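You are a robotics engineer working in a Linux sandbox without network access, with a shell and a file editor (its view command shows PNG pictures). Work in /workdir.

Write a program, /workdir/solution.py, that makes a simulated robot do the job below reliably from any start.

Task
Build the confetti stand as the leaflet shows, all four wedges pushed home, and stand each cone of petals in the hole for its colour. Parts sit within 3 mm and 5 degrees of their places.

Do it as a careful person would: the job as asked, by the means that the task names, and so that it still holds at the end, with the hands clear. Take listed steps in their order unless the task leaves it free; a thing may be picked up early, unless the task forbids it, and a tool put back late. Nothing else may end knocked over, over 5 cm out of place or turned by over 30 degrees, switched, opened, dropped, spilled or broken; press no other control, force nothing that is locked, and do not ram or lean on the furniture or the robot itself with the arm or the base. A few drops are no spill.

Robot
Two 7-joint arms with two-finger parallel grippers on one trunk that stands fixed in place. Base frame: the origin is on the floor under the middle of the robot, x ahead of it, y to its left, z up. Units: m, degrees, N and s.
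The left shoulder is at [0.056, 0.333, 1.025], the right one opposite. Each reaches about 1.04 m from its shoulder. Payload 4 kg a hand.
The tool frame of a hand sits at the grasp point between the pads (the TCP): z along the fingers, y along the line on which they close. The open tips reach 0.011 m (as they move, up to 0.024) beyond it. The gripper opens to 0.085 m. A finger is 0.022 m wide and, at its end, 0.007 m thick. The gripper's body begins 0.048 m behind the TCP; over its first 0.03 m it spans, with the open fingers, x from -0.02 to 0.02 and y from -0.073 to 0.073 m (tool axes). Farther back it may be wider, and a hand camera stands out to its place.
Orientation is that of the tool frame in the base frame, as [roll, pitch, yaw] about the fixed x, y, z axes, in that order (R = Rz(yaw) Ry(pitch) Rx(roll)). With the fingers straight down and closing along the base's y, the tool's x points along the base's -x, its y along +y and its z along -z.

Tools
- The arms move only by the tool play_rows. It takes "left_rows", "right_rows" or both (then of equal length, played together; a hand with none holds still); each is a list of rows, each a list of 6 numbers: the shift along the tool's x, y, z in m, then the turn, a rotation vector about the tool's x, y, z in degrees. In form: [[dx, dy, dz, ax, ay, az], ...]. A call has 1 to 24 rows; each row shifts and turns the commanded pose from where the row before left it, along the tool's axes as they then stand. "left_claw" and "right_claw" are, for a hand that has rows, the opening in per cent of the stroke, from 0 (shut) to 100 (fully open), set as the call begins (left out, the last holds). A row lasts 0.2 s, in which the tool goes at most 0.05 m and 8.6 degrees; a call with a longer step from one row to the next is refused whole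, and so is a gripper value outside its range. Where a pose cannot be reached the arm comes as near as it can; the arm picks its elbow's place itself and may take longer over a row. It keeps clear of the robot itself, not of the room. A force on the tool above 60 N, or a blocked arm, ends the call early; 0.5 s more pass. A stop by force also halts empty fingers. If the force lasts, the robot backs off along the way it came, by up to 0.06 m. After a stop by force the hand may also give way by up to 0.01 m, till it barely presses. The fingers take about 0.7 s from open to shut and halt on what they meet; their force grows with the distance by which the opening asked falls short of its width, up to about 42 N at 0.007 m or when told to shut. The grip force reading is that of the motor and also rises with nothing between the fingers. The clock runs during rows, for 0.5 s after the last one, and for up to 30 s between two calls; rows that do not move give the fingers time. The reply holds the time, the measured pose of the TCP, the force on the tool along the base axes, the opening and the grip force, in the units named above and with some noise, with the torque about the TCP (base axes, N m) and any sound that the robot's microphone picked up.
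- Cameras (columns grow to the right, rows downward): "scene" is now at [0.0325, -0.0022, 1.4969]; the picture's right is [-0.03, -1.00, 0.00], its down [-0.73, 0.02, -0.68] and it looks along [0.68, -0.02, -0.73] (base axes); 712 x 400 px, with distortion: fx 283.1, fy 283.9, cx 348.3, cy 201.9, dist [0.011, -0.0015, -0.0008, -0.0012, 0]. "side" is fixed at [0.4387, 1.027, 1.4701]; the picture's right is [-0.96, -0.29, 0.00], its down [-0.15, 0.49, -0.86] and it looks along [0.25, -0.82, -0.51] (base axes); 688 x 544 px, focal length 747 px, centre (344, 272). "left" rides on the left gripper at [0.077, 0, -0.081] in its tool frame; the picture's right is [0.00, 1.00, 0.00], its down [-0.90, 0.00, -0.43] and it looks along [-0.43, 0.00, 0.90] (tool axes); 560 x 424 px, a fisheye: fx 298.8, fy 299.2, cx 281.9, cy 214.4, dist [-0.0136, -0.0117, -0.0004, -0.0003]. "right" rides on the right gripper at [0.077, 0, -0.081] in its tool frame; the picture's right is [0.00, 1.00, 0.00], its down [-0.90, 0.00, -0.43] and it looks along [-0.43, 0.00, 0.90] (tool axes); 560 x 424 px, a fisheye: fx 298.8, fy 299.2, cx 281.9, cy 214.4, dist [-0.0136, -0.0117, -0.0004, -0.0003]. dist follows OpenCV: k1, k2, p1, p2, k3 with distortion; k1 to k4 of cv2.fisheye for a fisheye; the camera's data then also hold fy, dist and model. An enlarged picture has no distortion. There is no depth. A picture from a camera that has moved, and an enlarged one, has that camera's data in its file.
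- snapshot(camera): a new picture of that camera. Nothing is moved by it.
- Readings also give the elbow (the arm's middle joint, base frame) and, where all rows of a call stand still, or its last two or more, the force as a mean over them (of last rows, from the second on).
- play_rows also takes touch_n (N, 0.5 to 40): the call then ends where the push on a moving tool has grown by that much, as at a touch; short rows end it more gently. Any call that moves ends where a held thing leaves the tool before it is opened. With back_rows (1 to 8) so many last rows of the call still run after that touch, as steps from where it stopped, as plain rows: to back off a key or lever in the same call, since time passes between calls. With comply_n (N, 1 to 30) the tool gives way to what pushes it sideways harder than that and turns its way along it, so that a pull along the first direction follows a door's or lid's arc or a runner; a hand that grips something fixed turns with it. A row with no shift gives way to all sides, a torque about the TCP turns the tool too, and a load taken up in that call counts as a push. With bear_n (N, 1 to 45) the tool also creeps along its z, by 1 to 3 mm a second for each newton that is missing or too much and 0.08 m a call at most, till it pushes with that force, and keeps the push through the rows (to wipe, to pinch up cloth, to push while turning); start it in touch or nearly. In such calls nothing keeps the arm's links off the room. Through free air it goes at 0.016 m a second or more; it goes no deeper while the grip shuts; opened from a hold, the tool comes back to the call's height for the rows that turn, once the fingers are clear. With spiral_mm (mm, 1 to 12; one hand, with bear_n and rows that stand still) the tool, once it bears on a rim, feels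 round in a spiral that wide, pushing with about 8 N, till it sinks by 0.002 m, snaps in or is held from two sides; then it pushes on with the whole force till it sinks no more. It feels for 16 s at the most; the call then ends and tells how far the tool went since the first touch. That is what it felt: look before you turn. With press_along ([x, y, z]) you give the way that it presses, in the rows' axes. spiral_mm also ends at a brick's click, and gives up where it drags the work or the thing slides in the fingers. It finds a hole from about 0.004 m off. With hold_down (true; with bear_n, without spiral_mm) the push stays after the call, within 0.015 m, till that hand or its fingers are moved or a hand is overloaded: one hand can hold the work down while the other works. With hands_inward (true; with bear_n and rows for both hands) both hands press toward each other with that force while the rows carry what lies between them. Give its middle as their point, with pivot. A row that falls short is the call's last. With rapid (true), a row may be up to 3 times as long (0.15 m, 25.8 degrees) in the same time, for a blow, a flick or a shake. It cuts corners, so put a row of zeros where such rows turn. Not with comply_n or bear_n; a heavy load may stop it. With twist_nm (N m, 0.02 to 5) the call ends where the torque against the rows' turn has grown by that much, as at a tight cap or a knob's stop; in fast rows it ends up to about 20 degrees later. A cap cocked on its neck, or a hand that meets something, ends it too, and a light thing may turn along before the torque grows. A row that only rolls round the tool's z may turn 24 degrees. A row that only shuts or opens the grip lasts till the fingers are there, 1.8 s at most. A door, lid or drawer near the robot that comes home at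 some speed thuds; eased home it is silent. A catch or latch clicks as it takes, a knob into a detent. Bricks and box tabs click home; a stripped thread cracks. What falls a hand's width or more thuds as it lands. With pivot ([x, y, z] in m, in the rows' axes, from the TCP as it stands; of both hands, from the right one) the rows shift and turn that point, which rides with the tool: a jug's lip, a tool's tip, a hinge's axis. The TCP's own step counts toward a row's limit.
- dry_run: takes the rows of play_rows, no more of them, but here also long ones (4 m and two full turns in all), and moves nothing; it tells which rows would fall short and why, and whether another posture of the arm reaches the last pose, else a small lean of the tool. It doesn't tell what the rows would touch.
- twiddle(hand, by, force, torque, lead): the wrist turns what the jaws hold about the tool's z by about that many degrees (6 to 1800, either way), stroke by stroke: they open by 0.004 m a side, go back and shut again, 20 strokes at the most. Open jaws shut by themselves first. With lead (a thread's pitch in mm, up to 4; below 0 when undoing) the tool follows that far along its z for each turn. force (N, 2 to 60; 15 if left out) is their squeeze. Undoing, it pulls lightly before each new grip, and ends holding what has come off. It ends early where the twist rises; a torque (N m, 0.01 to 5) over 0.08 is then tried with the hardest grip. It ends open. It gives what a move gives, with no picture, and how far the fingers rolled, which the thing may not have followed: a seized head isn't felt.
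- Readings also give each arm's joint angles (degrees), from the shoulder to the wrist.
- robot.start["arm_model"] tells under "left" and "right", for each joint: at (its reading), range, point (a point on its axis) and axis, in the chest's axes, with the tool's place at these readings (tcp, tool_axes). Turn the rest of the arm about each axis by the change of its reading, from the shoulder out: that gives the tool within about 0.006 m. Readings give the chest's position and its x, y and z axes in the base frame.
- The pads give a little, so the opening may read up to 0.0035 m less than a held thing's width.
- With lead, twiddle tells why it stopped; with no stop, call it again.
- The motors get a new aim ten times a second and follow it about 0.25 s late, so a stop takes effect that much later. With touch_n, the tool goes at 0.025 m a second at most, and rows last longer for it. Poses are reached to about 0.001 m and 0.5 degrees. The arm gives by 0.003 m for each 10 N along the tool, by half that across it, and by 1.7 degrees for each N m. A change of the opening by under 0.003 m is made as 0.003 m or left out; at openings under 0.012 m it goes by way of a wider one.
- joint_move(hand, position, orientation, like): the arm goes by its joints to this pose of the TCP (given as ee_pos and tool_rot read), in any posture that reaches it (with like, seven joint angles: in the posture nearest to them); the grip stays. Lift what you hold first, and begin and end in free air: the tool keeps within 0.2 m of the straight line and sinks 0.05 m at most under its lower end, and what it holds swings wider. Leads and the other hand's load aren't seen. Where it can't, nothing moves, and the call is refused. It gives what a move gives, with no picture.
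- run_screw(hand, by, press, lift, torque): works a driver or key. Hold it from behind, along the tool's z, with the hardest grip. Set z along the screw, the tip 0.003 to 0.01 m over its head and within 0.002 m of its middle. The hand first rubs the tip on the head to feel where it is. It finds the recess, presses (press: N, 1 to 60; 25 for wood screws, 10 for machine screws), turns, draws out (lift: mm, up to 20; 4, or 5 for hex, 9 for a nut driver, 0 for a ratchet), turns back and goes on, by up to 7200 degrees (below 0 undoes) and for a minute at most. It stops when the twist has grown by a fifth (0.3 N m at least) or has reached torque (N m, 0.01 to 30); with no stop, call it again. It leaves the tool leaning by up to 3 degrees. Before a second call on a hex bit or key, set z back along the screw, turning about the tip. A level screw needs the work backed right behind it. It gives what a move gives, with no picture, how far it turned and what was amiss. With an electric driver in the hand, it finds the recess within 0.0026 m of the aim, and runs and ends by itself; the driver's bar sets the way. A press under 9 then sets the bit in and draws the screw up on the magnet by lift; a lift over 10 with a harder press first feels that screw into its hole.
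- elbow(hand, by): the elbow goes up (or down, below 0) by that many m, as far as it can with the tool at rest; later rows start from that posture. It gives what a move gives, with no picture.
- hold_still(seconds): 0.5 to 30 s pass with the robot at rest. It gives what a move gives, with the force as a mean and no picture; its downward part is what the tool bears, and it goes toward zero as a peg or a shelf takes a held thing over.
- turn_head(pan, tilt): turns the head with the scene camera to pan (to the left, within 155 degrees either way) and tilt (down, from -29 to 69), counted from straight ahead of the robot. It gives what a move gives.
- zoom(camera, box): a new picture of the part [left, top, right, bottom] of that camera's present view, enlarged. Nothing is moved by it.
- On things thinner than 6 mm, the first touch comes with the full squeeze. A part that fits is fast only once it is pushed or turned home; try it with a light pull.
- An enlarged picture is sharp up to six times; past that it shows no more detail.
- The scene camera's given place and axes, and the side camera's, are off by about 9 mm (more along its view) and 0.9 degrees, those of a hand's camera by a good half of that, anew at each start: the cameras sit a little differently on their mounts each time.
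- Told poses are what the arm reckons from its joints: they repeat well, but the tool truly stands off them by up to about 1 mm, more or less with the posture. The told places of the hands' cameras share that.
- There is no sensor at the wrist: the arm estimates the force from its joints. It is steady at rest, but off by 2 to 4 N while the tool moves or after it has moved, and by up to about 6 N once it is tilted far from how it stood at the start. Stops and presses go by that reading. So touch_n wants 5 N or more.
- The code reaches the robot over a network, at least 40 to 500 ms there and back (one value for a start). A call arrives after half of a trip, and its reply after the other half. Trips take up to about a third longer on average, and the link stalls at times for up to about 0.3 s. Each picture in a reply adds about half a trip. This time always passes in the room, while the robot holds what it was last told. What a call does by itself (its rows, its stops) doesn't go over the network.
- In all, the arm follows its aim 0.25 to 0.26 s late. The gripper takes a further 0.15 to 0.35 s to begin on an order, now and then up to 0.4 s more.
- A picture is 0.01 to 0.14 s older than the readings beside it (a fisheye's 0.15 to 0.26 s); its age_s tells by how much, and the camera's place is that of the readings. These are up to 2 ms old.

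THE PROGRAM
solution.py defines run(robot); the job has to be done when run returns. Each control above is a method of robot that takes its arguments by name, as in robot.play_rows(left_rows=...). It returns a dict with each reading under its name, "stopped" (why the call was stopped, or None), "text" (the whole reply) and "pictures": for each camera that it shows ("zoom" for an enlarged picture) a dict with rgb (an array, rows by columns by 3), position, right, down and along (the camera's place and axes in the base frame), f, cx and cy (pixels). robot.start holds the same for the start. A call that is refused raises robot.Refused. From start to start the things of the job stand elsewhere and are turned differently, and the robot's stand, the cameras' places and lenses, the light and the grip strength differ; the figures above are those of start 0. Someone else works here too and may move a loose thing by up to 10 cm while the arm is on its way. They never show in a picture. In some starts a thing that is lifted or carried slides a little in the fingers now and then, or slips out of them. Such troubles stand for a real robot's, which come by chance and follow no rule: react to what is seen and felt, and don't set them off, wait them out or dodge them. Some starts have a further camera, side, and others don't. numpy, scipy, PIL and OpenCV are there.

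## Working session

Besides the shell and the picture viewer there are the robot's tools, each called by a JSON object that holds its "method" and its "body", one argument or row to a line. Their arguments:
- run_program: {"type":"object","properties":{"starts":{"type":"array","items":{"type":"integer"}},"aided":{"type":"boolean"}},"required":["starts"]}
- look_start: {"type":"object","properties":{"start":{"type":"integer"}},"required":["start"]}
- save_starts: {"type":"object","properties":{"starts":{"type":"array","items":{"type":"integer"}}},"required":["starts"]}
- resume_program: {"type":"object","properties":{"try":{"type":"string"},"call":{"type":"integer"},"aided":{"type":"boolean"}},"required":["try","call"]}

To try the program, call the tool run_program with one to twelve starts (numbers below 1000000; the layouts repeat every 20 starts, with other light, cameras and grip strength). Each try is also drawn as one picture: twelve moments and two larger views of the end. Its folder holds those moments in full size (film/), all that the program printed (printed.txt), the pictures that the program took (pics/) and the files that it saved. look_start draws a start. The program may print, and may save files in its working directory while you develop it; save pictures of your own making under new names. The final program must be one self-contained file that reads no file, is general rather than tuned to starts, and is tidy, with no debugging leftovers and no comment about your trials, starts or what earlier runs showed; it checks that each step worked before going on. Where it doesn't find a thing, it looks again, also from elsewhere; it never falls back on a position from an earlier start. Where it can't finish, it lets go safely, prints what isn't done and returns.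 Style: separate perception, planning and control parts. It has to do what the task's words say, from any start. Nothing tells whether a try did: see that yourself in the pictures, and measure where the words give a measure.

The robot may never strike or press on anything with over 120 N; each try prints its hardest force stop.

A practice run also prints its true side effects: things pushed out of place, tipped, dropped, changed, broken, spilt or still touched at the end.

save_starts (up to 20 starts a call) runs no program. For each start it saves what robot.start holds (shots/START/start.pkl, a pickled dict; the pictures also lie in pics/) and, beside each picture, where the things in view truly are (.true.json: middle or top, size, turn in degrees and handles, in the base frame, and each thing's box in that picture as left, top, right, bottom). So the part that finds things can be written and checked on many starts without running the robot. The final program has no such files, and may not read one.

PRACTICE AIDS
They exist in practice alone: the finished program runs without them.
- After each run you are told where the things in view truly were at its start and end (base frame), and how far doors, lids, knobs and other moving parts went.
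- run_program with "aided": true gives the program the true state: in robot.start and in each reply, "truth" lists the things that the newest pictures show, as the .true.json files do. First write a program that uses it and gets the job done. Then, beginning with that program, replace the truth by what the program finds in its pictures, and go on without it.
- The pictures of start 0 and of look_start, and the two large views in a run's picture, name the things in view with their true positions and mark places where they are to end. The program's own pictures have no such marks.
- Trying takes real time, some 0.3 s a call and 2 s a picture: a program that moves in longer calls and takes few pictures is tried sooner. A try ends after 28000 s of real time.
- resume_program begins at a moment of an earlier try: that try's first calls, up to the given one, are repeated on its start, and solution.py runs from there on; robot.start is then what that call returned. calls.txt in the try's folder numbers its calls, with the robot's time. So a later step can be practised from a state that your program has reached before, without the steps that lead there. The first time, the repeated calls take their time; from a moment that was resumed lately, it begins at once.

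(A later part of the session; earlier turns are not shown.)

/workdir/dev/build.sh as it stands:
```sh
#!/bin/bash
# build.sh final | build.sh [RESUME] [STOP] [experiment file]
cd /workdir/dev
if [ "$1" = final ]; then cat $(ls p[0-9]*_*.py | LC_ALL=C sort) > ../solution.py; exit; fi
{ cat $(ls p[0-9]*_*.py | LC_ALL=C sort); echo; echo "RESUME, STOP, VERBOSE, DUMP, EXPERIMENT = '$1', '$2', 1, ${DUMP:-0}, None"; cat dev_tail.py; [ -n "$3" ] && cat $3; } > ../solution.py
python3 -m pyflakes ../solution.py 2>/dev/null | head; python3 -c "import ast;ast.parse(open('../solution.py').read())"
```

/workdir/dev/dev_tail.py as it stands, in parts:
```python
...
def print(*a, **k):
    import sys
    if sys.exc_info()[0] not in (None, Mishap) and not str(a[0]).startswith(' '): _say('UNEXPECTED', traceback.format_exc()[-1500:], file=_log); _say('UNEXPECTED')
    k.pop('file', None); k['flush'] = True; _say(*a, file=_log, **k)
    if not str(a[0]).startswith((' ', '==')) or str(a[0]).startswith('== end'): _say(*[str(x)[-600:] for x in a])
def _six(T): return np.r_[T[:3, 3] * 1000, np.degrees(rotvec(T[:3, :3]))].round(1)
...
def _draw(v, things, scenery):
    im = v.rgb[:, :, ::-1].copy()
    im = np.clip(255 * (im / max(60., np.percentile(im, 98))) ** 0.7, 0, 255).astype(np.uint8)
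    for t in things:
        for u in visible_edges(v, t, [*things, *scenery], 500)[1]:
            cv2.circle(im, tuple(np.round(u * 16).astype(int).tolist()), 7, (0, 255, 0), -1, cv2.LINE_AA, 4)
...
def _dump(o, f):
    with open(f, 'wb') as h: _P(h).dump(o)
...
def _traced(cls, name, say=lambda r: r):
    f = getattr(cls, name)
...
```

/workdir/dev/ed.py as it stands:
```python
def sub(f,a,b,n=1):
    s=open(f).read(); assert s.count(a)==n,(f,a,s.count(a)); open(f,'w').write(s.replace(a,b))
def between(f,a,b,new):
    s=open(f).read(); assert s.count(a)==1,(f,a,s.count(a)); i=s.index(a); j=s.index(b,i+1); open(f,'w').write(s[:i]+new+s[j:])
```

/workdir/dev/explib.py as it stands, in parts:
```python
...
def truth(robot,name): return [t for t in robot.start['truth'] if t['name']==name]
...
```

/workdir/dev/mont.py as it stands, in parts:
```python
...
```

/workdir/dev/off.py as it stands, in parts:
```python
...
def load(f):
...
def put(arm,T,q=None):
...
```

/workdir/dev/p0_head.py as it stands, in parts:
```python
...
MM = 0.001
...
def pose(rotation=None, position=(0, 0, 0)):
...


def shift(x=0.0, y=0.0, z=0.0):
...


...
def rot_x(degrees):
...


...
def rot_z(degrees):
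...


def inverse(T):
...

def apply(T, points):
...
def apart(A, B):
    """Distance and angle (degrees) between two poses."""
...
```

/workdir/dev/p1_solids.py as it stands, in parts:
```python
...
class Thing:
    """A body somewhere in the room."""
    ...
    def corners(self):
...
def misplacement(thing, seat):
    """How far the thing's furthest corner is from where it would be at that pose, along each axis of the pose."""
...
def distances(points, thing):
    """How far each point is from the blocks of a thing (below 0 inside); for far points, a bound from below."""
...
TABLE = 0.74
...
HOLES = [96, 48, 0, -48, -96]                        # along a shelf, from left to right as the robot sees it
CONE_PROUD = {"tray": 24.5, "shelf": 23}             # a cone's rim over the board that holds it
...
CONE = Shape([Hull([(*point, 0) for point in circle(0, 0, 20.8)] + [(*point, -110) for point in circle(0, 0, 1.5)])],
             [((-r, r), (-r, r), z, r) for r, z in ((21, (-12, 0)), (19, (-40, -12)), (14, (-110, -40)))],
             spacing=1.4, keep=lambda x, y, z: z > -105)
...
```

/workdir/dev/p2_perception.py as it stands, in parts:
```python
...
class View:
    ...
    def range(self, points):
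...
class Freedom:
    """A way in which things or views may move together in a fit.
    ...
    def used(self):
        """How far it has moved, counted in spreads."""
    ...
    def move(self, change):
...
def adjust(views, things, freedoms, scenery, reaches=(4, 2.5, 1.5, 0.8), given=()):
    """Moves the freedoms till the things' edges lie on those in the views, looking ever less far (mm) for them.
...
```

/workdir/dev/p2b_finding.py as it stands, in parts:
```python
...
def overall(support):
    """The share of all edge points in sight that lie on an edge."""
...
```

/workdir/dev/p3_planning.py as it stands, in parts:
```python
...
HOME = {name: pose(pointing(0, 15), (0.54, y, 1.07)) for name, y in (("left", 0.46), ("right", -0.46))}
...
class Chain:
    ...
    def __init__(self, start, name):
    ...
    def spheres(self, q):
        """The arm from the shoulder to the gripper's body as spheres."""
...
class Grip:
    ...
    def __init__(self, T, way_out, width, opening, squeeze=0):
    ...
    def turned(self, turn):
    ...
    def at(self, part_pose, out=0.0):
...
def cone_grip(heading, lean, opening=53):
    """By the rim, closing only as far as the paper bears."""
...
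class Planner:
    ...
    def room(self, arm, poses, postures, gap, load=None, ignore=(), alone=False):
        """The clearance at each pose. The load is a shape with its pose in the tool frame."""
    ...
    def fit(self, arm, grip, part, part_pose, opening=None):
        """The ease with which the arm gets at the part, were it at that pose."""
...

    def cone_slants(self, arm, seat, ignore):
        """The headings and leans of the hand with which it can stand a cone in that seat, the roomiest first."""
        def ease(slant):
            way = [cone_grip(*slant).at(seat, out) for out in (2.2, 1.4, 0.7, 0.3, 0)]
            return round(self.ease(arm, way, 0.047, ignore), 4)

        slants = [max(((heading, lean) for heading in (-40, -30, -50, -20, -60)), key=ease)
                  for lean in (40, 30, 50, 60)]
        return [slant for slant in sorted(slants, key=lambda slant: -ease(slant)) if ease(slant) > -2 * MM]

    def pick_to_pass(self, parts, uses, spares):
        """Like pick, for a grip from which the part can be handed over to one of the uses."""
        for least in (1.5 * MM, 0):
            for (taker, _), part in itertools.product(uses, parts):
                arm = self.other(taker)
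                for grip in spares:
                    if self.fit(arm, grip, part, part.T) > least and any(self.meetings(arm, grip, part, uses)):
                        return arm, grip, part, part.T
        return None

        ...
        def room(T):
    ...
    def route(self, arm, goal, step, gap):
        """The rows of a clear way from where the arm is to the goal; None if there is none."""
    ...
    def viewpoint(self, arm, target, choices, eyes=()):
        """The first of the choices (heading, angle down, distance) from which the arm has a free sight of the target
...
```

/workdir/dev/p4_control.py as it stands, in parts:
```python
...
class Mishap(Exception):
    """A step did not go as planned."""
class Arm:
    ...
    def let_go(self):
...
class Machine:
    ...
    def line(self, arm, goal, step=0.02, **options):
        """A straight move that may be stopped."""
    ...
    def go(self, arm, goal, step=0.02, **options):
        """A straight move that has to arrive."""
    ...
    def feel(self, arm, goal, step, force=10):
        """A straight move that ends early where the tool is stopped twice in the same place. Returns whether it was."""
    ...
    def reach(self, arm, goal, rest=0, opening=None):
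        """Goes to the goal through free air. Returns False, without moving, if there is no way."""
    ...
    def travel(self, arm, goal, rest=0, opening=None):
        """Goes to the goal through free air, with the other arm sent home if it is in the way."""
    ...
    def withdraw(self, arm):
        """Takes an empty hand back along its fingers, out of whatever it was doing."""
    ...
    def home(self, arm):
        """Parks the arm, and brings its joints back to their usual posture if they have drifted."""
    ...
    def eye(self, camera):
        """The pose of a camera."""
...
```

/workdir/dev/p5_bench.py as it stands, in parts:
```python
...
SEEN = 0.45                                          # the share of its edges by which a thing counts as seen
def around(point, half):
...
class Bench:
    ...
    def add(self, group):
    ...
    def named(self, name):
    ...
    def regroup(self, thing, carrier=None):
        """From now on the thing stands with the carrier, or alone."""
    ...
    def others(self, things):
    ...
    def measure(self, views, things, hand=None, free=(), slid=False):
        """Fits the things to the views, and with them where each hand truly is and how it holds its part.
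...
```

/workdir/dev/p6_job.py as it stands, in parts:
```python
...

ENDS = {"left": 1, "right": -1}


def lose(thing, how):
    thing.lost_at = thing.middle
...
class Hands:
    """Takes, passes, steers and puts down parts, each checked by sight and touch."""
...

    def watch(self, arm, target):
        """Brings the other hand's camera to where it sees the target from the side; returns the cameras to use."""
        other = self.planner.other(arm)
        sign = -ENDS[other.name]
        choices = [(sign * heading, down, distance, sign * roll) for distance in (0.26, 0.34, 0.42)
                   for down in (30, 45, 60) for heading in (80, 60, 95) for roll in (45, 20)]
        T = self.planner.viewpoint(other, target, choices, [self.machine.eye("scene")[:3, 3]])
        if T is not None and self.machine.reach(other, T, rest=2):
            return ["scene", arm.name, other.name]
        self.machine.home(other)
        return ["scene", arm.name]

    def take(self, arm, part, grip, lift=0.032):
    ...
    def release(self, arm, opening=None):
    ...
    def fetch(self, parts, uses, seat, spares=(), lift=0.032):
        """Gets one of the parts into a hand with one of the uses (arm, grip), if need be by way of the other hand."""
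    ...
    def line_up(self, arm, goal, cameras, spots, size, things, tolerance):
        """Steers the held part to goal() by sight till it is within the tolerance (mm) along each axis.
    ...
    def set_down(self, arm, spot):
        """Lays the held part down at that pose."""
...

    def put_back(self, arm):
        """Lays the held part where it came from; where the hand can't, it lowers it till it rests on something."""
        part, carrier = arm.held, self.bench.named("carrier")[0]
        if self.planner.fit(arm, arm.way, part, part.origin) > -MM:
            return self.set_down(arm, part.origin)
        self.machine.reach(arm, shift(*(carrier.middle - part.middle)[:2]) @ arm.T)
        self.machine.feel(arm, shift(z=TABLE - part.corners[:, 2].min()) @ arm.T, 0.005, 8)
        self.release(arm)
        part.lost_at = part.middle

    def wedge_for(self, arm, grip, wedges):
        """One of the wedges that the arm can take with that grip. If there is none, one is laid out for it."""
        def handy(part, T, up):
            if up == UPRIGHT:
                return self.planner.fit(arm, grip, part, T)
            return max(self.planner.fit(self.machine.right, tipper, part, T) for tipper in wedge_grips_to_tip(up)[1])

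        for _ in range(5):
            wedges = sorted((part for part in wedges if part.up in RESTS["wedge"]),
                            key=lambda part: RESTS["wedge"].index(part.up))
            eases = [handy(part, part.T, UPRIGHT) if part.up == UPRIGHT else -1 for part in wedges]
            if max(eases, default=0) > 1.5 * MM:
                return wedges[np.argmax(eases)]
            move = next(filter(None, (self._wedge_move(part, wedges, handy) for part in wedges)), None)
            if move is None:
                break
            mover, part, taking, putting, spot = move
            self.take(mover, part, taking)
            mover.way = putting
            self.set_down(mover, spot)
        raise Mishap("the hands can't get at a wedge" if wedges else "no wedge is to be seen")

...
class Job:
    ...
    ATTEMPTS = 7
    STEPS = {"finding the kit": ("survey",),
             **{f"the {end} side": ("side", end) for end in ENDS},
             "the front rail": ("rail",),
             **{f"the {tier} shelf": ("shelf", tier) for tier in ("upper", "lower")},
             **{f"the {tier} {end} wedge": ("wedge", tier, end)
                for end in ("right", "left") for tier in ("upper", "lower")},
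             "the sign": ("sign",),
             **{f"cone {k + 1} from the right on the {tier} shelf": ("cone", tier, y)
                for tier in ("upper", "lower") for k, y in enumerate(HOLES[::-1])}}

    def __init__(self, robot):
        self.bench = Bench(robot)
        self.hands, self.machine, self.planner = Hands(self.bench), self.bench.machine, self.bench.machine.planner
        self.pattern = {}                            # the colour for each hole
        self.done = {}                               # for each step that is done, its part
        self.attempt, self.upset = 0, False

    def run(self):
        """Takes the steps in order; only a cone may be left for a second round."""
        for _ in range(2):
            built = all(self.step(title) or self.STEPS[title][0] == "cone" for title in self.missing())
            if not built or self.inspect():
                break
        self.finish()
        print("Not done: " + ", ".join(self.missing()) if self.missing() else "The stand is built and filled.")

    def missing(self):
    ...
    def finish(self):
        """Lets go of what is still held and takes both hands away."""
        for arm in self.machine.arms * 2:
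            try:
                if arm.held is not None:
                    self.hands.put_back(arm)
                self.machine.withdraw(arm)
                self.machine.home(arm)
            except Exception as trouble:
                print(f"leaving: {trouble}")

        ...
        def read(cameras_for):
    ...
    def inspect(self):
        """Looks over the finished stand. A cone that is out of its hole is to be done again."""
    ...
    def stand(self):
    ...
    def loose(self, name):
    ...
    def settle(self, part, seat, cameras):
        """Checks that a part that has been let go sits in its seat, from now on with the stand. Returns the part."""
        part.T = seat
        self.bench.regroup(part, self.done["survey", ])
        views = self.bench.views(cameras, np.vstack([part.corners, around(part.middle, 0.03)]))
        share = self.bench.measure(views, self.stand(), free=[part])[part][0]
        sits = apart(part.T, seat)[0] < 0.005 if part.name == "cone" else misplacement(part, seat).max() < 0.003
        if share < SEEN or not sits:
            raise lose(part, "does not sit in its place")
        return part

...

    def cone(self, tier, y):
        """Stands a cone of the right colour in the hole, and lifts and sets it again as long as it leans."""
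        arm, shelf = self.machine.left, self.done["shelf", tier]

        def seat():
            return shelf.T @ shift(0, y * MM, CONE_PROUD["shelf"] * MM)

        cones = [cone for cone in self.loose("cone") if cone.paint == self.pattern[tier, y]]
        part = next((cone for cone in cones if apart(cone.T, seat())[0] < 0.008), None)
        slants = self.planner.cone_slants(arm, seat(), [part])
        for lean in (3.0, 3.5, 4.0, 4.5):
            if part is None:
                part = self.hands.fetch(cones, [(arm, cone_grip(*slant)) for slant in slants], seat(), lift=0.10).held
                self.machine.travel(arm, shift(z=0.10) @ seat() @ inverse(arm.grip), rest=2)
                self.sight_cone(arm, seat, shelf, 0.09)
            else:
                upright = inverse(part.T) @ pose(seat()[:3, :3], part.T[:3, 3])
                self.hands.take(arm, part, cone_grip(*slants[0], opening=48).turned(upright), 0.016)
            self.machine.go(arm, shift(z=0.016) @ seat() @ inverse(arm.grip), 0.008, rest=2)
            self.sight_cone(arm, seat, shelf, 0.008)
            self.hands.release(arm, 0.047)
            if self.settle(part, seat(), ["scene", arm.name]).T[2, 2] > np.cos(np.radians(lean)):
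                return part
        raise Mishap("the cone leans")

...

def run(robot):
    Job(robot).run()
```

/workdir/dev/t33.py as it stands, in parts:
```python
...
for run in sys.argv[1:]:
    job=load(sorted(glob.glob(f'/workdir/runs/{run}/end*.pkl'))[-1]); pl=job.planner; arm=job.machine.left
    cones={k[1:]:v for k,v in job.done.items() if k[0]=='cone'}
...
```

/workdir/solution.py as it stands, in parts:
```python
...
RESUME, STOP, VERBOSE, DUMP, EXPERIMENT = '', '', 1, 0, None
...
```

```bash
cd /workdir/dev; sed -n 90,205p p2b_finding.py; ls /workdir/runs/*/end*.pkl | awk -F/ '{print $4}' | tr '\n' ' '; python3 - <<'E'
import pickle,glob
tr,mine=pickle.load(open(sorted(glob.glob('/workdir/runs/033_start59/tr*.pkl'))[-1],'rb'))
tr=tr['things'] if isinstance(tr,dict) else tr
for t in tr: print({k:v for k,v in t.items() if k in('name','centre','tilt','top','middle','turn')})
E
```

```text
    for _ in range(2):
        cameras = {camera: Freedom([view for view in views if view.camera == camera], (10, 10, 20, 1, 1, 1))
                   for camera in mounts}
        places = [Freedom(group, (30, 30, 0, 0, 0, 3), group[0]) for group in groups]
        play = [Freedom([thing], (0.4, 0.4, 0.1, 0, 0, 0.15)) for group in groups for thing in group[1:]]
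        support = adjust(views, things, [*cameras.values(), *stations, *places, *play], scenery, (2.5, 1.5, 0.8))
        mounts = {camera: mounts[camera] @ freedom.moved for camera, freedom in cameras.items()}
        for view in views:
            view.T = view.told @ mounts[view.camera]
        stations = [Freedom([view], ARM_ERROR) for view in views if view.camera != "scene"]
    return mounts, min(overall({thing: support[thing] for thing in group}) for group in groups)


def locate_fallen(views, thing, starts, spot, span, turn, tolerance, scenery, spread, enough=1.0):
    """Like locate for one thing that may lie in any of the ways that the starting poses give, till a share is enough.

    The best finds are gone over again more finely, also upside down, since the boards then look nearly the same.
    """
    flip = shift(*thing.shape.middle) @ pose(rot_y(180)) @ shift(*-thing.shape.middle)
    tried = []

    def judge(reaches):
        support = adjust(views, [thing], [sliding([thing], spread)], scenery, reaches)
        skin = apply(thing.T, thing.shape.skin())
        inside = max(np.mean(distances(skin, other) < MM) for other in scenery if other.name in RESTS)
        double = any(distances(thing.middle[None], other)[0] <= 0 for other in scenery if other.name == thing.name)
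        possible = inside < 0.4 and not double and skin[:, 2].min() > TABLE - 0.003 \
            and likeness(views, thing, scenery) > 0.55
        tried.append((overall(support) * possible, thing.T))
        tried.sort(key=lambda entry: -entry[0])

    for thing.T in starts:
        locate(views, [thing], [spot], span, turn, tolerance, scenery, spread)
        judge((1.5 * tolerance / MM, 2.5, 1.5, 0.8))
        if tried[0][0] > enough:
            break
    for thing.T in [T @ half for _, T in tried[:3] for half in (np.eye(4), flip)] if tolerance > 0.002 else ():
        move_all([thing], search(views, [thing], shift(*thing.middle), 0.036, 1.5, 0.0015, scenery)[0][1])
        judge((2.5, 1.5, 0.8))
    share, thing.T = tried[0]
    return share


def wedge_spots(view, scenery):
    """Where the view shows red-brown patches of a wedge's size, the likeliest first, each on the top that bears it."""
    colours = np.log(cv2.GaussianBlur(view.rgb.astype(np.float32), (0, 0), 0.8) + 12)
    redness = colours @ np.float32((1, -1.5, 0.5))
    table, known = np.zeros((2, *redness.shape), np.uint8)
    cv2.fillConvexPoly(table, cv2.convexHull(view.project(TABLE_AREA).round().astype(np.int32)), 1)
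    for thing in scenery:
        if thing.name in ("wedge", "cone", "leaflet"):
            cv2.fillConvexPoly(known, cv2.convexHull(view.project(thing.corners).round().astype(np.int32)), 1)
    patches = (redness > np.median(redness[table > 0]) + 0.17) & (table > known)
    _, _, sizes, middles = cv2.connectedComponentsWithStats(cv2.morphologyEx(patches.astype(np.uint8), cv2.MORPH_OPEN,
                                                                             np.ones((2, 2))))
    found, eye = [], view.T[:3, 3]
    for area, ray in zip(sizes[1:, cv2.CC_STAT_AREA], view.rays(middles[1:])):
        heights = np.arange(TABLE + 0.15, TABLE, -MM)
        points = eye + ray * ((heights + 0.007 - eye[2]) / min(ray[2], -0.1))[:, None]
        below = np.min([distances(points - (0, 0, 0.0075), thing) for thing in scenery], 0) < 0
        spot = points[np.argmax(below) if below.any() else -1]
        oddness = abs(np.log(area * (view.range(spot) / view.f / MM) ** 2 / 400))
        if oddness < 1.6 and view.shows(spot[None])[0]:
            found.append((oddness, spot))
    return [spot for _, spot in sorted(found, key=lambda entry: entry[0])]


def face_sign(views, sign, scenery):
    """Turns the sign's model so that its front is the lettered face. Returns whether a view showed a face well."""
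    for view in views:
        facing = unit(apply(inverse(sign.T), view.T[:3, 3]) - SIGN.middle)[0]
        line = apply(sign.T, [np.array([3 * np.sign(facing), y, z]) * MM for z in (24, 30) for y in range(-96, 96, 2)])
        seen = view.shows(line) & ~np.any([thing.shape.hides(thing.T, line, view.T[:3, 3]) for thing in scenery], 0)
        seen = seen[1:] & seen[:-1]
        if abs(facing) > 0.2 and seen.sum() > 80:
            jumps = np.abs(np.diff(np.log(view.sample(view.project(line)[None])[0].sum(1) + 30)))[seen]
            if (np.mean(jumps > 0.15) > 0.1) != (facing < 0):
                sign.T = sign.T @ HALF_TURN
            return True
    return False


def mean_colour(view, T, radius, scenery):
    """The colour of a disc in the xy plane of T, or None where the view doesn't show it."""
    disc = apply(T, [(*point, 0) for share in (0.3, 0.65, 1) for point in circle(0, 0, radius * share, 16)])
    if not view.shows(disc).all() or any(thing.shape.hides(thing.T, disc, view.T[:3, 3]).any() for thing in scenery):
        return None
    return view.sample(view.project(disc)[None])[0].mean(0)


def sort_colours(colours):
    """Names each colour red, pink or white by how pale it is among the others; None if they don't fall into three."""
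    if any(colour is None for colour in colours):
        return None
    paleness = np.array([colour[1] / colour[0] for colour in colours])
    ordered = np.sort(paleness)
    gaps = np.diff(ordered)
    widest = np.argsort(-gaps)
    if gaps[widest[1]] < 1.5 * gaps[widest[2]]:
        return None
    return [("red", "pink", "white")[np.sum(value > ordered[widest[:2]])] for value in paleness]


def read_leaflet(view, leaflet, scenery):
    """The colour that the leaflet's view from above gives for each hole, by (tier, y)."""
    holes = [(tier, y) for tier in TIERS for y in HOLES]
    spots = [np.r_[PLAN_MIDDLE + PLAN_SCALE * np.array([-y, TIERS[tier][0]]), 1] * MM for tier, y in holes]
    names = sort_colours([mean_colour(view, leaflet.T @ pose(SHEET_AXES.T) @ shift(*spot), 0.005, scenery)
                          for spot in spots])
    return names and dict(zip(holes, names))


def read_cones(view, cones):
    """Notes the colour of each cone, if the view tells them apart."""
    for cone, name in zip(cones, sort_colours([mean_colour(view, cone.T, 0.012, []) for cone in cones]) or ()):
        cone.paint = name
020_start0 020_start2 020_start4 020_start5 020_start6 020_start7 020_start8 020_start9 021_start10 021_start11 021_start12 021_start13 021_start14 021_start15 022_start12 022_start13 022_start14 022_start3 023_start1 023_start10 023_start12 023_start14 023_start2 023_start3 023_start7 023_start9 024_start16 024_start17 024_start18 024_start19 024_start20 024_start21 024_start22 024_start23 024_start24 024_start25 024_start26 024_start28 025_start17 025_start18 025_start20 025_start24 026_start27 026_start29 026_start30 026_start31 026_start32 026_start33 026_start34 026_start35 026_start36 026_start37 027_start33 028_start33 029_start33 030_start38 030_start39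 030_start40 030_start41 030_start42 030_start43 030_start44 030_start45 030_start46 030_start48 031_start14 031_start2 031_start42 031_start44 031_start7 031_start9 033_start10 033_start50 033_start53 033_start59 {'name': 'stand base', 'centre': [0.791, -0.026, 0.751], 'tilt': 0}
{'name': 'stand side', 'centre': [0.775, 0.109, 0.847], 'tilt': 0}
{'name': 'stand side', 'centre': [0.804, -0.16, 0.847], 'tilt': 0}
{'name': 'front rail', 'centre': [0.712, -0.034, 0.787], 'tilt': 0}
{'name': 'sign board', 'centre': [0.867, -0.017, 0.947], 'tilt': 0}
{'name': 'cone shelf', 'centre': [0.821, -0.022, 0.892], 'tilt': 0}
{'name': 'locking wedge', 'centre': [0.741, 0.107, 0.864], 'tilt': 0}
{'name': 'locking wedge', 'centre': [0.835, -0.158, 0.904], 'tilt': 0}
{'name': 'cone shelf', 'centre': [0.756, -0.029, 0.852], 'tilt': 0}
{'name': 'locking wedge', 'centre': [0.806, 0.116, 0.904], 'tilt': 0}
{'name': 'locking wedge', 'centre': [0.77, -0.165, 0.864], 'tilt': 0}
{'name': 'confetti cone', 'centre': [0.815, 0.026, 0.864], 'tilt': 0}
{'name': 'confetti cone', 'centre': [0.751, 0.018, 0.825], 'tilt': 1}
{'name': 'confetti cone', 'centre': [0.832, -0.117, 0.865], 'tilt': 1}
{'name': 'confetti cone', 'centre': [0.76, -0.078, 0.825], 'tilt': 2}
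{'name': 'confetti cone', 'centre': [0.748, 0.066, 0.825], 'tilt': 5}
```

```bash
cd /workdir/dev; cat > /tmp/e.py <<'E'
from ed import *
# perception
sub('p2b_finding.py','''def wedge_spots(view, scenery):''','''def find_lean(views, cone, seat, scenery):
    """Fits a cone that stands in its hole, whichever way it leans there. Returns the share of its edges in support."""
    fits = []
    for lean in [np.eye(3), *(rot_z(way) @ rot_x(5) @ rot_z(-way) for way in range(0, 360, 60))]:
        mouth = Thing("mouth", None, seat @ shift(z=-CONE_PROUD["shelf"] * MM))
        cone.T, rocking = seat, Freedom([mouth, cone], (0.5, 0.5, 1, 4, 4, 0), mouth)
        rocking.move(pose(lean))
        fits.append((overall(adjust(views, [cone], [rocking], scenery, (2.5, 1.5, 0.8, 0.6))), cone.T))
    share, cone.T = max(fits, key=lambda fit: fit[0])
    return share


def wedge_spots(view, scenery):''')
# planning
between('p3_planning.py','    def cone_slants(self','    def pick_to_pass(self','''    def cone_slants(self, arm, seat, ignore):
        """The headings and leans of the hand with which it can stand a cone in that seat, the roomiest first."""
        def ease(slant):
            way = [cone_grip(*slant).at(seat, out) for out in (2.2, 1.4, 0.7, 0.3, 0)]
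            return round(self.ease(arm, way, 0.047, ignore), 4)

        slants = [max(((heading, lean) for heading in (-40, -30, -50, -20, -55, -60, -65)), key=ease)
                  for lean in (40, 30, 50, 60)]
        best = max(map(ease, slants))
        return [slant for slant in sorted(slants, key=lambda slant: -ease(slant)) if ease(slant) > best - 2.5 * MM]

''')
f='p6_job.py'
between(f,'    def watch(self','        T = self.planner.viewpoint','''    def watch(self, arm, target, headings=(80, 60, 95), downs=(30, 45, 60)):
        """Brings the other hand's camera to where it sees the target from the side; returns the cameras to use."""
        other = self.planner.other(arm)
        sign = -ENDS[other.name]
        choices = [(sign * heading, down, distance, sign * roll) for distance in (0.26, 0.34, 0.42)
                   for down in downs for heading in headings for roll in (45, 20)]
''')
between(f,'    def put_back(self','    def wedge_for(self','''    def put_back(self, arm):
        """Lays the held part where it came from, if the hand can. A cone is first drawn out of any hole."""
        part = arm.held
        if part.name == "cone":
            self.machine.line(arm, shift(z=max(0, OVER_THE_HOLES - part.T[2, 3])) @ arm.T, 0.008)
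        if self.planner.fit(arm, arm.way, part, part.origin) > -MM:
            self.set_down(arm, part.origin)
        else:
            self.put_down(arm)

    def put_down(self, arm):
        """Lowers the held part, if possible over the carrier, till it rests on something."""
        part, carrier = arm.held, self.bench.named("carrier")[0]
        self.machine.reach(arm, shift(*(carrier.middle - part.middle)[:2]) @ arm.T)
        self.machine.feel(arm, shift(z=TABLE - part.corners[:, 2].min()) @ arm.T, 0.005, 8)
        self.release(arm)
        part.lost_at = part.middle

''')
sub(f,'''ENDS = {"left": 1, "right": -1}
''','''ENDS = {"left": 1, "right": -1}
OVER_THE_HOLES = TABLE + 0.28                        # the height of a cone's rim when its tip is clear of both shelves
UNDER_THE_SHELF = (45, 35, 55), (25, 35)             # headings and angles down from which a cone's lower end shows
''')
between(f,'''             **{f"cone {k + 1} from''','''    def __init__(self, robot):
        self.bench = Bench''','''             **{title: step for tier in ("upper", "lower") for title, step in (
                 *((f"cone {k + 1} from the left on the {tier} shelf", ("cone", tier, y)) for k, y in enumerate(HOLES)),
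                 (f"checking the {tier} cones", ("row", tier)))}}

''')
between(f,'''        """Takes the steps in order; only a cone''','''        self.finish()
''','''        """Takes the steps in order; only the cones may be left for a second round."""
        for _ in range(2):
            built = all(self.step(title) or self.STEPS[title][0] in ("cone", "row") for title in self.missing())
            if not built or self.inspect():
                break
''')
between(f,'''        for arm in self.machine.arms * 2:''','''                self.machine.withdraw(arm)
                self.machine.home(arm)
            except''','''        for let_go, arm in itertools.product((self.hands.put_back, self.hands.put_down), self.machine.arms):
            try:
                if arm.held is not None:
                    let_go(arm)
''')
sub(f,'''        sits = apart(part.T, seat)[0] < 0.005 if part.name == "cone" else misplacement(part, seat).max() < 0.003
        if share < SEEN or not sits:
''','''        if share < SEEN or misplacement(part, seat).max() > 0.003:
''')
between(f,'    def cone(self, tier, y):','''def run(robot):''','''    def cone_seat(self, tier, y):
        return self.done["shelf", tier].T @ shift(0, y * MM, CONE_PROUD["shelf"] * MM)

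    def cone(self, tier, y):
        """Stands a cone of the right colour in the hole, and lifts and sets it again as long as it leans."""
        hands, arm, seat = self.hands, self.machine.left, self.cone_seat(tier, y)
        cones = [cone for cone in self.loose("cone") if cone.paint == self.pattern[tier, y]]
        part = next((cone for cone in cones if apart(cone.T, seat)[0] < 0.008), None)
        if part is None:
            uses = [(arm, cone_grip(*slant)) for slant in self.planner.cone_slants(arm, seat, [])]
            part = hands.fetch(cones, uses, seat, lift=0.10).held
            self.machine.travel(arm, shift(z=0.10) @ seat @ inverse(arm.grip), rest=2)
            cameras = self.stand_cone(arm, tier, y, (0.09, 0.016))
        else:
            cameras = hands.watch(arm, seat[:3, 3], *UNDER_THE_SHELF)
        for tries in range(self.attempt, self.attempt + 3):
            if self.lean(part, tier, y, cameras) < min(3 + 0.5 * tries, 4.5):
                return part
            upright = pose(seat[:3, :3], part.T[:3, 3])
            slants = self.planner.cone_slants(arm, upright, [part])
            grip = cone_grip(*slants[self.attempt % len(slants)], opening=48).turned(inverse(part.T) @ upright)
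            hands.take(arm, part, grip, 0.016)
            cameras = self.stand_cone(arm, tier, y, (0.016,))
        raise Mishap("the cone leans")

    def stand_cone(self, arm, tier, y, heights):
        """Lines the held cone up at these heights over its seat, and lets it slip in. Returns the cameras used."""
        cameras = self.hands.watch(arm, self.cone_seat(tier, y)[:3, 3], *UNDER_THE_SHELF)
        for height, next_height in zip(heights, (*heights[1:], 0.009)):
            ...
        self.hands.release(arm, 0.047)
        return cameras

    def lean(self, cone, tier, y, cameras):
        """Checks that a cone stands in its hole, from now on with the stand. Returns how far it leans."""
        bench, cone.T = self.bench, self.cone_seat(tier, y)
        bench.regroup(cone, self.done["survey", ])
        views = bench.views(cameras, np.vstack([cone.corners, around(cone.middle, 0.03)]))
        bench.measure(views, self.stand(), free=[cone])
        if find_lean(views, cone, self.cone_seat(tier, y), bench.others([cone])) < SEEN:
            raise lose(cone, "does not stand in its hole")
        return np.degrees(np.arccos(min(cone.T[2, 2], 1)))

    def row(self, tier):
        """Looks along a filled shelf from both sides, and sets again the cones that a neighbour has nudged."""
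        for allowed in (4, 4.5):
            for arm in self.machine.arms[::-1]:
                cameras = self.hands.watch(arm, self.cone_seat(tier, 0)[:3, 3], *UNDER_THE_SHELF)
            leaning = [step for step, cone in self.done.items()
                       if step[:2] == ("cone", tier) and self.lean(cone, *step[1:], cameras) > allowed]
            if not leaning:
                return self.done["shelf", tier]
            for step in leaning:
                del self.done[step]
                self.done[step] = self.cone(*step[1:])
        raise Mishap("a cone leans")


''')
E
echo
```

```text
(no output)
```

```bash
cd /workdir/dev; mkdir -p old/ctx_b; cp p[0-9]*_*.py old/ctx_b/; python3 - <<'E'
s=open('/tmp/e.py').read()
a=s.index('    def stand_cone(self'); b=s.index('    def lean(self')
s=s[:a]+'''    def stand_cone(self, arm, tier, y, *stops):
        """Lines the held cone up over its hole, at each stop's height to its tolerance, and lets it slip in.

        Returns the cameras that see it there.
        """
        hands, shelf = self.hands, self.done["shelf", tier]
        cameras = hands.watch(arm, self.cone_seat(tier, y)[:3, 3], *UNDER_THE_SHELF)
        for height, tolerance in (*stops, (0.012, (1.3, 1.3, 3))):
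            def goal():
                return shift(z=height) @ self.cone_seat(tier, y)

            self.machine.go(arm, goal() @ inverse(arm.grip), 0.008, rest=2)
            hands.line_up(arm, goal, cameras, [CONE.middle], (0.04, 0.04, 0.075), [shelf], tolerance)
        hands.release(arm, 0.047)
        return cameras

'''+s[b:]
s=s.replace('self.stand_cone(arm, tier, y, (0.09, 0.016))','self.stand_cone(arm, tier, y, (0.10, (2.5, 2.5, 4)))').replace('self.stand_cone(arm, tier, y, (0.016,))','self.stand_cone(arm, tier, y)')
open('/tmp/e.py','w').write(s)
E
PYTHONPATH=. python3 /tmp/e.py && awk 'length>120' p[0-9]*_*.py; sed -n '/^class Job/,/def recover/p' p6_job.py
cat > t34.py <<'E'
from off import *
for run in sys.argv[1:]:
    job=load(sorted(glob.glob(f'/workdir/runs/{run}/end*.pkl'))[-1]); pl=job.planner; m=job.machine; L,R=m.left,m.right
    cones={k[1:]:v for k,v in job.done.items() if k[0]=='cone'}
    if len(cones)<10: continue
    out=run+' '
    eye=m.eye('scene')[:3,3]
    def watch(arm,target):
        other=pl.other(arm); sign=-ENDS[other.name]
        choices=[(sign*h,d,dist,sign*roll) for dist in (0.26,0.34,0.42) for d in UNDER_THE_SHELF[1] for h in UNDER_THE_SHELF[0] for roll in (45,20)]
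        for c in choices:
            T=pl.viewpoint(other,target,[c],[eye])
            if T is not None and pl.route(other,T,0.044,other.gap) is not None: return c,T
        return None,None
    for tier in ('upper','lower'):
        for i,y in enumerate(HOLES):
            seat=job.cone_seat(tier,y)
            ignore=[c for (t,yy),c in cones.items() if not ((t==tier and yy>y) or (tier=='lower' and t=='upper'))]
            put(R,HOME['right'])
            sl=pl.cone_slants(L,seat,ignore)
            e=pl.ease(L,[cone_grip(*sl[0]).at(seat,o) for o in (2.2,1.4,.7,.3,0)],0.047,ignore)
            put(L,cone_grip(*sl[0]).at(seat,2))
            c,T=watch(L,seat[:3,3])
            out+=f'{sl[0]}{e*1000:.0f}/{len(sl)}{c and (c[0],c[1],int(c[2]*100))} '.replace(', ',',')
        put(L,HOME['left']); put(R,HOME['right'])
        c,T=watch(R,job.cone_seat(tier,0)[:3,3]); put(L,T if T is not None else HOME['left']); c2,T=watch(L,job.cone_seat(tier,0)[:3,3])
        out+=f'ROW {c} {c2}\n           '
    print(out,flush=True)
E
time python3 t34.py 030_start{38,39,40,41,42,43,44,45,46,48} 026_start{27,29,30,31,32,33,34,35,36,37}
```

```text
class Job:
    """The steps of the leaflet, one after the other."""
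    ATTEMPTS = 7
    STEPS = {"finding the kit": ("survey",),
             **{f"the {end} side": ("side", end) for end in ENDS},
             "the front rail": ("rail",),
             **{f"the {tier} shelf": ("shelf", tier) for tier in ("upper", "lower")},
             **{f"the {tier} {end} wedge": ("wedge", tier, end)
                for end in ("right", "left") for tier in ("upper", "lower")},
             "the sign": ("sign",),
             **{title: step for tier in ("upper", "lower") for title, step in (
                 *((f"cone {k + 1} from the left on the {tier} shelf", ("cone", tier, y)) for k, y in enumerate(HOLES)),
                 (f"checking the {tier} cones", ("row", tier)))}}

    def __init__(self, robot):
        self.bench = Bench(robot)
        self.hands, self.machine, self.planner = Hands(self.bench), self.bench.machine, self.bench.machine.planner
        self.pattern = {}                            # the colour for each hole
        self.done = {}                               # for each step that is done, its part
        self.attempt, self.upset = 0, False

    def run(self):
        """Takes the steps in order; only the cones may be left for a second round."""
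        for _ in range(2):
            built = all(self.step(title) or self.STEPS[title][0] in ("cone", "row") for title in self.missing())
            if not built or self.inspect():
                break
        self.finish()
        print("Not done: " + ", ".join(self.missing()) if self.missing() else "The stand is built and filled.")

    def missing(self):
        return [title for title, step in self.STEPS.items() if step not in self.done]

    def step(self, title):
        """Tries a step till it is done, with a fresh look after each mishap. Returns whether it is."""
        step = self.STEPS[title]
        for self.attempt in range(self.ATTEMPTS):
            try:
                if self.upset:
                    self.recover()
                self.done[step], self.upset = getattr(self, step[0])(*step[1:]), False
                return True
            except Exception as trouble:
                self.upset = True
                print(f"{title}: {trouble}")
        return False

    def recover(self):
030_start38 (-50,40)4/3(35,25,26) (-55,40)3/2(35,35,26) (-55,40)3/2(35,35,26) (-65,50)3/1(55,35,26) (-60,50)2/1(55,35,26) ROW (-45, 35, 0.26, -45) (35, 35, 0.26, 20)
           (-50,40)4/3(45,35,26) (-55,30)4/3(35,35,26) (-55,30)4/3(55,35,42) (-55,30)4/3(55,35,34) (-50,30)3/3(55,35,34) ROW (-35, 35, 0.26, -45) (55, 35, 0.42, 45)
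           
030_start39 (-50,40)4/3(45,35,26) (-60,40)4/3(35,35,26) (-60,40)4/2(55,35,34) (-55,40)3/2(55,35,26) (-60,50)3/1(55,25,26) ROW (-45, 35, 0.26, -45) (55, 35, 0.34, 45)
           (-50,40)4/3(35,35,26) (-55,30)4/3(55,35,42) (-55,30)4/3(55,35,42) (-55,30)4/3(55,35,34) (-55,30)4/3(55,35,34) ROW (-35, 35, 0.26, -20) (55, 35, 0.42, 45)
           
030_start40 (-50,40)4/3(45,35,26) (-60,40)4/3(35,35,26) (-60,40)4/2(55,35,34) (-60,40)4/2(55,25,34) (-55,40)4/2(55,35,26) ROW (-35, 35, 0.26, -45) (55, 35, 0.34, 45)
           (-50,40)4/3(35,35,26) (-55,30)4/3(55,35,42) (-55,30)4/3(55,35,42) (-55,30)4/3(55,35,34) (-55,30)4/3(55,35,34) ROW (-55, 35, 0.42, -45) (55, 35, 0.42, 45)
           
030_start41 (-50,40)4/3(35,25,26) (-60,40)4/3(35,35,26) (-60,40)4/2(35,35,26) (-55,40)4/2(55,35,26) (-60,50)3/1(55,35,26) ROW (-35, 35, 0.26, -45) (35, 35, 0.26, 20)
           (-40,30)4/3(35,35,26) (-55,30)4/3(35,35,26) (-55,30)4/3(55,35,42) (-55,30)4/3(55,35,34) (-55,30)4/3(55,35,34) ROW (-55, 35, 0.42, -45) (55, 35, 0.42, 45)
           
030_start42 (-40,40)4/3(45,35,26) (-55,40)4/2(35,35,26) (-55,40)4/2(55,35,34) (-55,40)4/2(55,25,34) (-60,50)3/1(55,35,26) ROW (-35, 35, 0.26, -45) (55, 35, 0.34, 45)
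           (-40,30)4/3(35,35,26) (-55,30)3/3(55,35,42) (-50,30)3/3(55,35,42) (-55,30)2/3(55,35,34) (-55,40)2/3(55,35,34) ROW (-55, 35, 0.42, -45) (55, 35, 0.42, 45)
           
030_start43 (-40,30)4/3(45,35,26) (-55,40)4/3(35,35,26) (-60,40)3/2(55,35,34) (-55,40)4/2(55,35,26) (-60,50)3/1(55,35,26) ROW (-35, 35, 0.26, -45) (55, 35, 0.34, 45)
           (-50,40)4/3(35,35,26) (-55,40)3/3(55,35,42) (-55,30)4/3(55,35,42) (-55,30)4/3(55,35,34) (-55,30)4/3(55,35,34) ROW (-55, 35, 0.42, -45) (55, 35, 0.42, 45)
           
030_start45 (-50,40)4/3(35,25,26) (-60,40)4/2(35,35,26) (-55,40)3/2(35,35,26) (-65,50)3/2(55,35,26) (-60,50)2/1(55,35,26) ROW (-35, 35, 0.26, -45) (35, 35, 0.26, 20)
           (-40,30)4/3(45,35,26) (-50,30)3/3(35,35,26) (-55,30)4/3(55,35,42) (-55,30)4/3(55,35,34) (-55,30)4/3(55,35,34) ROW (-55, 35, 0.42, -45) (55, 35, 0.42, 45)
           
030_start46 (-40,30)4/3(35,25,26) (-60,40)3/3(45,35,26) (-60,40)3/2(35,35,26) (-55,40)3/2(55,35,34) (-55,40)3/2(55,35,26) ROW (-35, 35, 0.26, -45) (35, 35, 0.26, 20)
           (-50,40)4/3(45,35,26) (-55,30)4/3(35,35,26) (-55,30)4/3(55,35,42) (-55,30)4/3(55,35,42) (-55,30)4/3(55,35,34) ROW (-55, 35, 0.42, -45) (55, 35, 0.42, 45)
           
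030_start48 (-50,40)4/3(35,25,26) (-60,40)4/2(45,35,26) (-55,40)3/2(35,35,26) (-65,50)3/2(55,35,26) (-60,50)3/1(55,35,26) ROW (-45, 35, 0.26, -45) (35, 35, 0.26, 20)
           (-50,40)4/3(45,35,26) (-55,30)4/3(35,35,26) (-55,30)4/3(55,35,42) (-55,30)4/3(55,35,34) (-55,30)4/3(55,35,34) ROW (-55, 35, 0.42, -45) (55, 35, 0.42, 45)
           
026_start27 (-40,30)4/3(35,25,26) (-60,40)4/2(45,35,26) (-55,40)3/2(55,35,34) (-60,50)3/2(55,35,26) (-60,50)2/1(55,35,26) ROW (-35, 35, 0.26, -45) (55, 35, 0.34, 45)
           (-50,40)4/3(45,35,26) (-55,30)4/3(35,35,26) (-55,40)4/3(55,35,42) (-55,30)4/3(55,35,34) (-55,30)4/3(55,35,34) ROW (-55, 35, 0.42, -45) (55, 35, 0.42, 45)
           
026_start29 (-50,40)4/3(35,25,26) (-55,40)3/2(35,35,26) (-55,40)3/2(35,35,26) (-65,50)3/1(55,35,26) (-60,50)2/1(55,35,26) ROW (-45, 35, 0.26, -45) (35, 35, 0.26, 45)
           (-50,40)4/3(45,35,26) (-55,30)4/3(35,35,26) (-55,30)4/3(55,35,42) (-60,40)4/3(55,35,34) (-60,40)4/3(55,35,34) ROW (-55, 35, 0.42, -45) (55, 35, 0.42, 45)
           
026_start30 (-50,40)4/3(45,35,26) (-60,40)3/3(35,35,26) (-60,40)3/2(55,35,34) (-55,40)3/2(55,35,26) (-60,50)2/1(55,25,26) ROW (-35, 35, 0.26, -45) (55, 35, 0.34, 45)
           (-50,40)4/3(35,35,26) (-55,30)4/3(55,35,42) (-55,30)4/3(55,35,42) (-55,30)4/3(55,35,34) (-55,30)4/3(55,35,26) ROW (-35, 35, 0.26, -20) (55, 35, 0.42, 45)
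           
026_start31 (-50,40)4/3(35,25,26) (-60,40)3/2(35,35,26) (-60,40)3/2(35,35,26) (-55,40)3/2(55,25,34) (-60,50)2/1(55,35,26) ROW (-35, 35, 0.26, -45) (35, 35, 0.26, 20)
           (-50,40)4/3(45,35,26) (-60,40)4/3(35,35,26) (-60,40)4/3(55,35,42) (-60,40)4/3(55,35,34) (-60,40)4/3(55,35,34) ROW (-55, 35, 0.42, -45) (55, 35, 0.42, 45)
           
026_start32 (-40,30)4/3(35,25,26) (-60,40)4/2(35,35,26) (-55,40)3/2(35,35,26) (-55,40)3/2(55,35,26) (-65,50)3/1(55,35,26) ROW (-35, 35, 0.26, -45) (35, 35, 0.26, 20)
           (-50,40)4/3(45,35,26) (-60,40)4/3(35,35,26) (-55,30)4/3(55,35,42) (-55,30)4/3(55,35,34) (-55,30)4/3(55,35,34) ROW (-55, 35, 0.42, -45) (55, 35, 0.42, 45)
           
026_start34 (-40,30)4/3(35,25,26) (-60,40)4/2(35,35,26) (-60,40)4/2(55,35,34) (-60,40)4/2(55,25,34) (-65,50)3/2(55,35,26) ROW (-35, 35, 0.26, -45) (55, 35, 0.34, 45)
           (-50,40)4/3(45,35,26) (-60,40)4/3(55,35,42) (-60,40)4/3(55,35,42) (-60,40)4/3(55,35,34) (-60,40)4/3(55,35,34) ROW (-55, 35, 0.42, -45) (55, 35, 0.42, 45)
           
026_start35 (-50,40)4/3(45,35,26) (-60,40)4/2(35,35,26) (-60,40)4/2(55,35,34) (-55,40)3/2(55,35,26) (-65,50)3/1(55,35,26) ROW (-35, 35, 0.26, -45) (55, 35, 0.34, 45)
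           (-50,40)4/3(35,35,26) (-60,40)4/3(35,35,26) (-55,40)4/3(55,35,42) (-60,40)4/3(55,35,34) (-60,40)4/3(55,35,34) ROW (-55, 35, 0.42, -45) (55, 35, 0.42, 45)
           
026_start36 (-50,40)4/3(45,35,26) (-60,40)4/2(45,35,26) (-55,40)3/2(55,35,34) (-60,50)3/2(55,35,26) (-60,50)3/1(55,25,26) ROW (-45, 35, 0.26, -45) (55, 35, 0.34, 45)
           (-50,40)4/3(35,35,26) (-55,30)4/3(55,35,42) (-55,30)4/3(55,35,42) (-55,30)4/3(55,35,34) (-60,40)3/3(55,35,26) ROW (-35, 35, 0.26, -20) (55, 35, 0.42, 45)
           
026_start37 (-50,40)4/3(35,25,26) (-60,40)4/3(35,35,26) (-60,40)4/2(35,35,26) (-60,40)4/2(55,25,34) (-55,40)3/2(55,35,26) ROW (-35, 35, 0.26, -45) (55, 35, 0.34, 45)
           (-50,40)4/3(45,35,26) (-55,30)4/3(55,35,42) (-55,30)4/3(55,35,42) (-55,30)4/3(55,35,34) (-55,30)4/3(55,35,34) ROW (-55, 35, 0.42, -45) (55, 35, 0.42, 45)
           
real	1m54.523s
user	1m54.537s
sys	0m0.056s
```

```bash
cd /workdir/dev; python3 - <<'E'
from ed import *
f='p6_job.py'
between(f,'''             **{title: step for tier in ("upper", "lower")''','''    def __init__(self, robot):
        self.bench = Bench''','''             **cone_steps("upper"), **cone_steps("lower")}

''')
sub(f,'''class Job:
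''','''def cone_steps(tier):
    """The steps that fill a shelf: its ends first, where the hand has least room."""
    steps = {f"cone {k + 1} from the left on the {tier} shelf": ("cone", tier, HOLES[k]) for k in (0, 4, 1, 2, 3)}
    return {**steps, f"checking the {tier} cones": ("row", tier)}


class Job:
''')
sub('t34.py',"for i,y in enumerate(HOLES):","order=[96,-96,48,0,-48]\n        for i,y in enumerate(order):")
sub('t34.py',"(t==tier and yy>y)","(t==tier and yy in order[:i])")
E
python3 t34.py 030_start{38,42,45,46} 026_start{29,31}
cat > x_lean.py <<'E'

_lean = Job.lean
_forced = set()
FORCE = 1
def _lean_logged(self, cone, tier, y, cameras):
    r = self.machine.robot
    lean = _lean(self, cone, tier, y, cameras)
    true = None
    if r.truth:
        things = r.truth['things'] if isinstance(r.truth, dict) else r.truth
        true = next(((t['tilt'], (1000 * (np.array(t['centre']) - apply(self.cone_seat(tier, y), CONE.middle))).round(1).tolist()) for t in things if t['name'] == 'confetti cone' and np.linalg.norm(t['centre'] - cone.middle) < 0.015), None)
    print('  LEAN', r.title[:4], tier, y, round(float(lean), 1), _six(inverse(self.cone_seat(tier, y)) @ cone.T), 'true', true)
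    if FORCE and id(cone) not in _forced and r.title.startswith(('cone', 'checking')[y in (96, -48)]):
        _forced.add(id(cone)); return 10
    return lean
Job.lean = _lean_logged
_find_lean = find_lean
def find_lean(views, cone, seat, scenery):
    s = _find_lean(views, cone, seat, scenery)
    global _NF
    _NF += 1
    if DUMP: _dump((views, cone, seat, scenery), f'l{_NF:04d}.pkl')
    cv2.imwrite(f'l{_NF:04d}.jpg', np.hstack([_draw(v, [cone], scenery) for v in views]), [cv2.IMWRITE_JPEG_QUALITY, 88])
    print('  FIND_LEAN', _NF, round(s, 2), [v.camera for v in views])
    return s
_traced(Planner, 'cone_slants')
_close = Hands.close_on
def _close_logged(self, arm, part, grip):
    goal = grip.at(part.T)
    try: return _close(self, arm, part, grip)
    except Mishap:
        print('  CLOSE MISS', _six(inverse(goal) @ arm.T), 'room', [(t.name, round(1000 * float((distances(arm.spheres()[:, :3], t) - arm.spheres()[:, 3]).min()), 1)) for t in self.bench.things if t.name in ('sign', 'side', 'shelf', 'wedge')])
        self.bench.views(['scene'], around(goal[:3, 3], 0.12))
        raise
Hands.close_on = _close_logged
E
DUMP=1 ./build.sh "" "" x_lean.py; ls /workdir/runs/033_start59/ck*; df -h /workdir | tail -1
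```

```text
030_start38 (-50,40)4/3(35,25,26) (-50,50)4/3(55,35,26) (-55,40)3/2(35,35,26) (-55,40)3/2(35,35,26) (-65,50)3/1(55,35,26) ROW (-45, 35, 0.26, -45) (35, 35, 0.26, 20)
           (-50,40)4/3(45,35,26) (-50,40)4/4(55,35,34) (-55,30)4/3(35,35,26) (-55,30)4/3(55,35,42) (-60,40)3/3(55,35,34) ROW (-35, 35, 0.26, -45) (55, 35, 0.42, 45)
           
030_start42 (-40,40)4/3(45,35,26) (-50,50)4/3(55,35,26) (-55,40)4/2(35,35,26) (-55,40)4/2(55,35,34) (-60,50)3/2(55,25,34) ROW (-35, 35, 0.26, -45) (55, 35, 0.34, 45)
           (-40,30)4/3(35,35,26) (-40,40)4/4(55,35,34) (-55,30)3/3(55,35,42) (-50,30)3/3(55,35,42) (-55,30)2/3(55,35,34) ROW (-55, 35, 0.42, -45) (55, 35, 0.42, 45)
           
030_start45 (-50,40)4/3(35,25,26) (-50,50)4/3(55,35,26) (-60,40)4/2(35,35,26) (-55,40)3/2(35,35,26) (-65,50)3/1(55,35,26) ROW (-35, 35, 0.26, -45) (35, 35, 0.26, 20)
           (-40,30)4/3(45,35,26) (-50,40)4/4(55,35,34) (-50,30)3/3(35,35,26) (-55,30)4/3(55,35,42) (-60,40)3/3(55,35,34) ROW (-55, 35, 0.42, -45) (55, 35, 0.42, 45)
           
030_start46 (-40,30)4/3(35,25,26) (-50,40)4/3(55,35,26) (-60,40)3/3(45,35,26) (-60,40)3/2(35,35,26) (-60,40)3/2(55,35,34) ROW (-35, 35, 0.26, -45) (35, 35, 0.26, 20)
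           (-50,40)4/3(45,35,26) (-50,40)4/4(55,35,34) (-55,30)4/3(35,35,26) (-55,30)4/3(55,35,42) (-60,40)3/3(55,35,42) ROW (-55, 35, 0.42, -45) (55, 35, 0.42, 45)
           
026_start29 (-50,40)4/3(35,25,26) (-50,50)4/2(55,35,26) (-55,40)3/2(35,35,26) (-55,40)3/2(35,35,26) (-65,50)3/1(55,35,26) ROW (-45, 35, 0.26, -45) (35, 35, 0.26, 45)
           (-50,40)4/3(45,35,26) (-50,40)4/4(55,35,34) (-55,30)4/3(35,35,26) (-55,30)4/3(55,35,42) (-60,40)4/3(55,35,34) ROW (-55, 35, 0.42, -45) (55, 35, 0.42, 45)
           
026_start31 (-50,40)4/3(35,25,26) (-50,50)4/3(55,35,26) (-60,40)3/2(35,35,26) (-60,40)3/2(35,35,26) (-60,50)3/2(55,25,34) ROW (-35, 35, 0.26, -45) (35, 35, 0.26, 20)
           (-50,40)4/3(45,35,26) (-50,40)4/4(55,35,34) (-60,40)4/3(35,35,26) (-60,40)4/3(55,35,42) (-60,40)4/3(55,35,34) ROW (-55, 35, 0.42, -45) (55, 35, 0.42, 45)
           
/workdir/runs/033_start59/ck0000.pkl
/workdir/runs/033_start59/ck0041.pkl
/workdir/runs/033_start59/ck0064.pkl
/workdir/runs/033_start59/ck0089.pkl
/workdir/runs/033_start59/ck0120.pkl
/workdir/runs/033_start59/ck0172.pkl
/workdir/runs/033_start59/ck0218.pkl
/workdir/runs/033_start59/ck0252.pkl
/workdir/runs/033_start59/ck0285.pkl
/workdir/runs/033_start59/ck0321.pkl
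/workdir/runs/033_start59/ck0355.pkl
/workdir/runs/033_start59/ck0410.pkl
/workdir/runs/033_start59/ck0458.pkl
/workdir/runs/033_start59/ck0505.pkl
/workdir/runs/033_start59/ck0556.pkl
/workdir/runs/033_start59/ck0620.pkl
/workdir/runs/033_start59/ck0660.pkl
/workdir/runs/033_start59/ck0705.pkl
/workdir/runs/033_start59/ck0763.pkl
/workdir/runs/033_start59/ck0832.pkl
/workdir/runs/033_start59/ck0872.pkl
/dev/vda        252G   41G   41G  50% /
```

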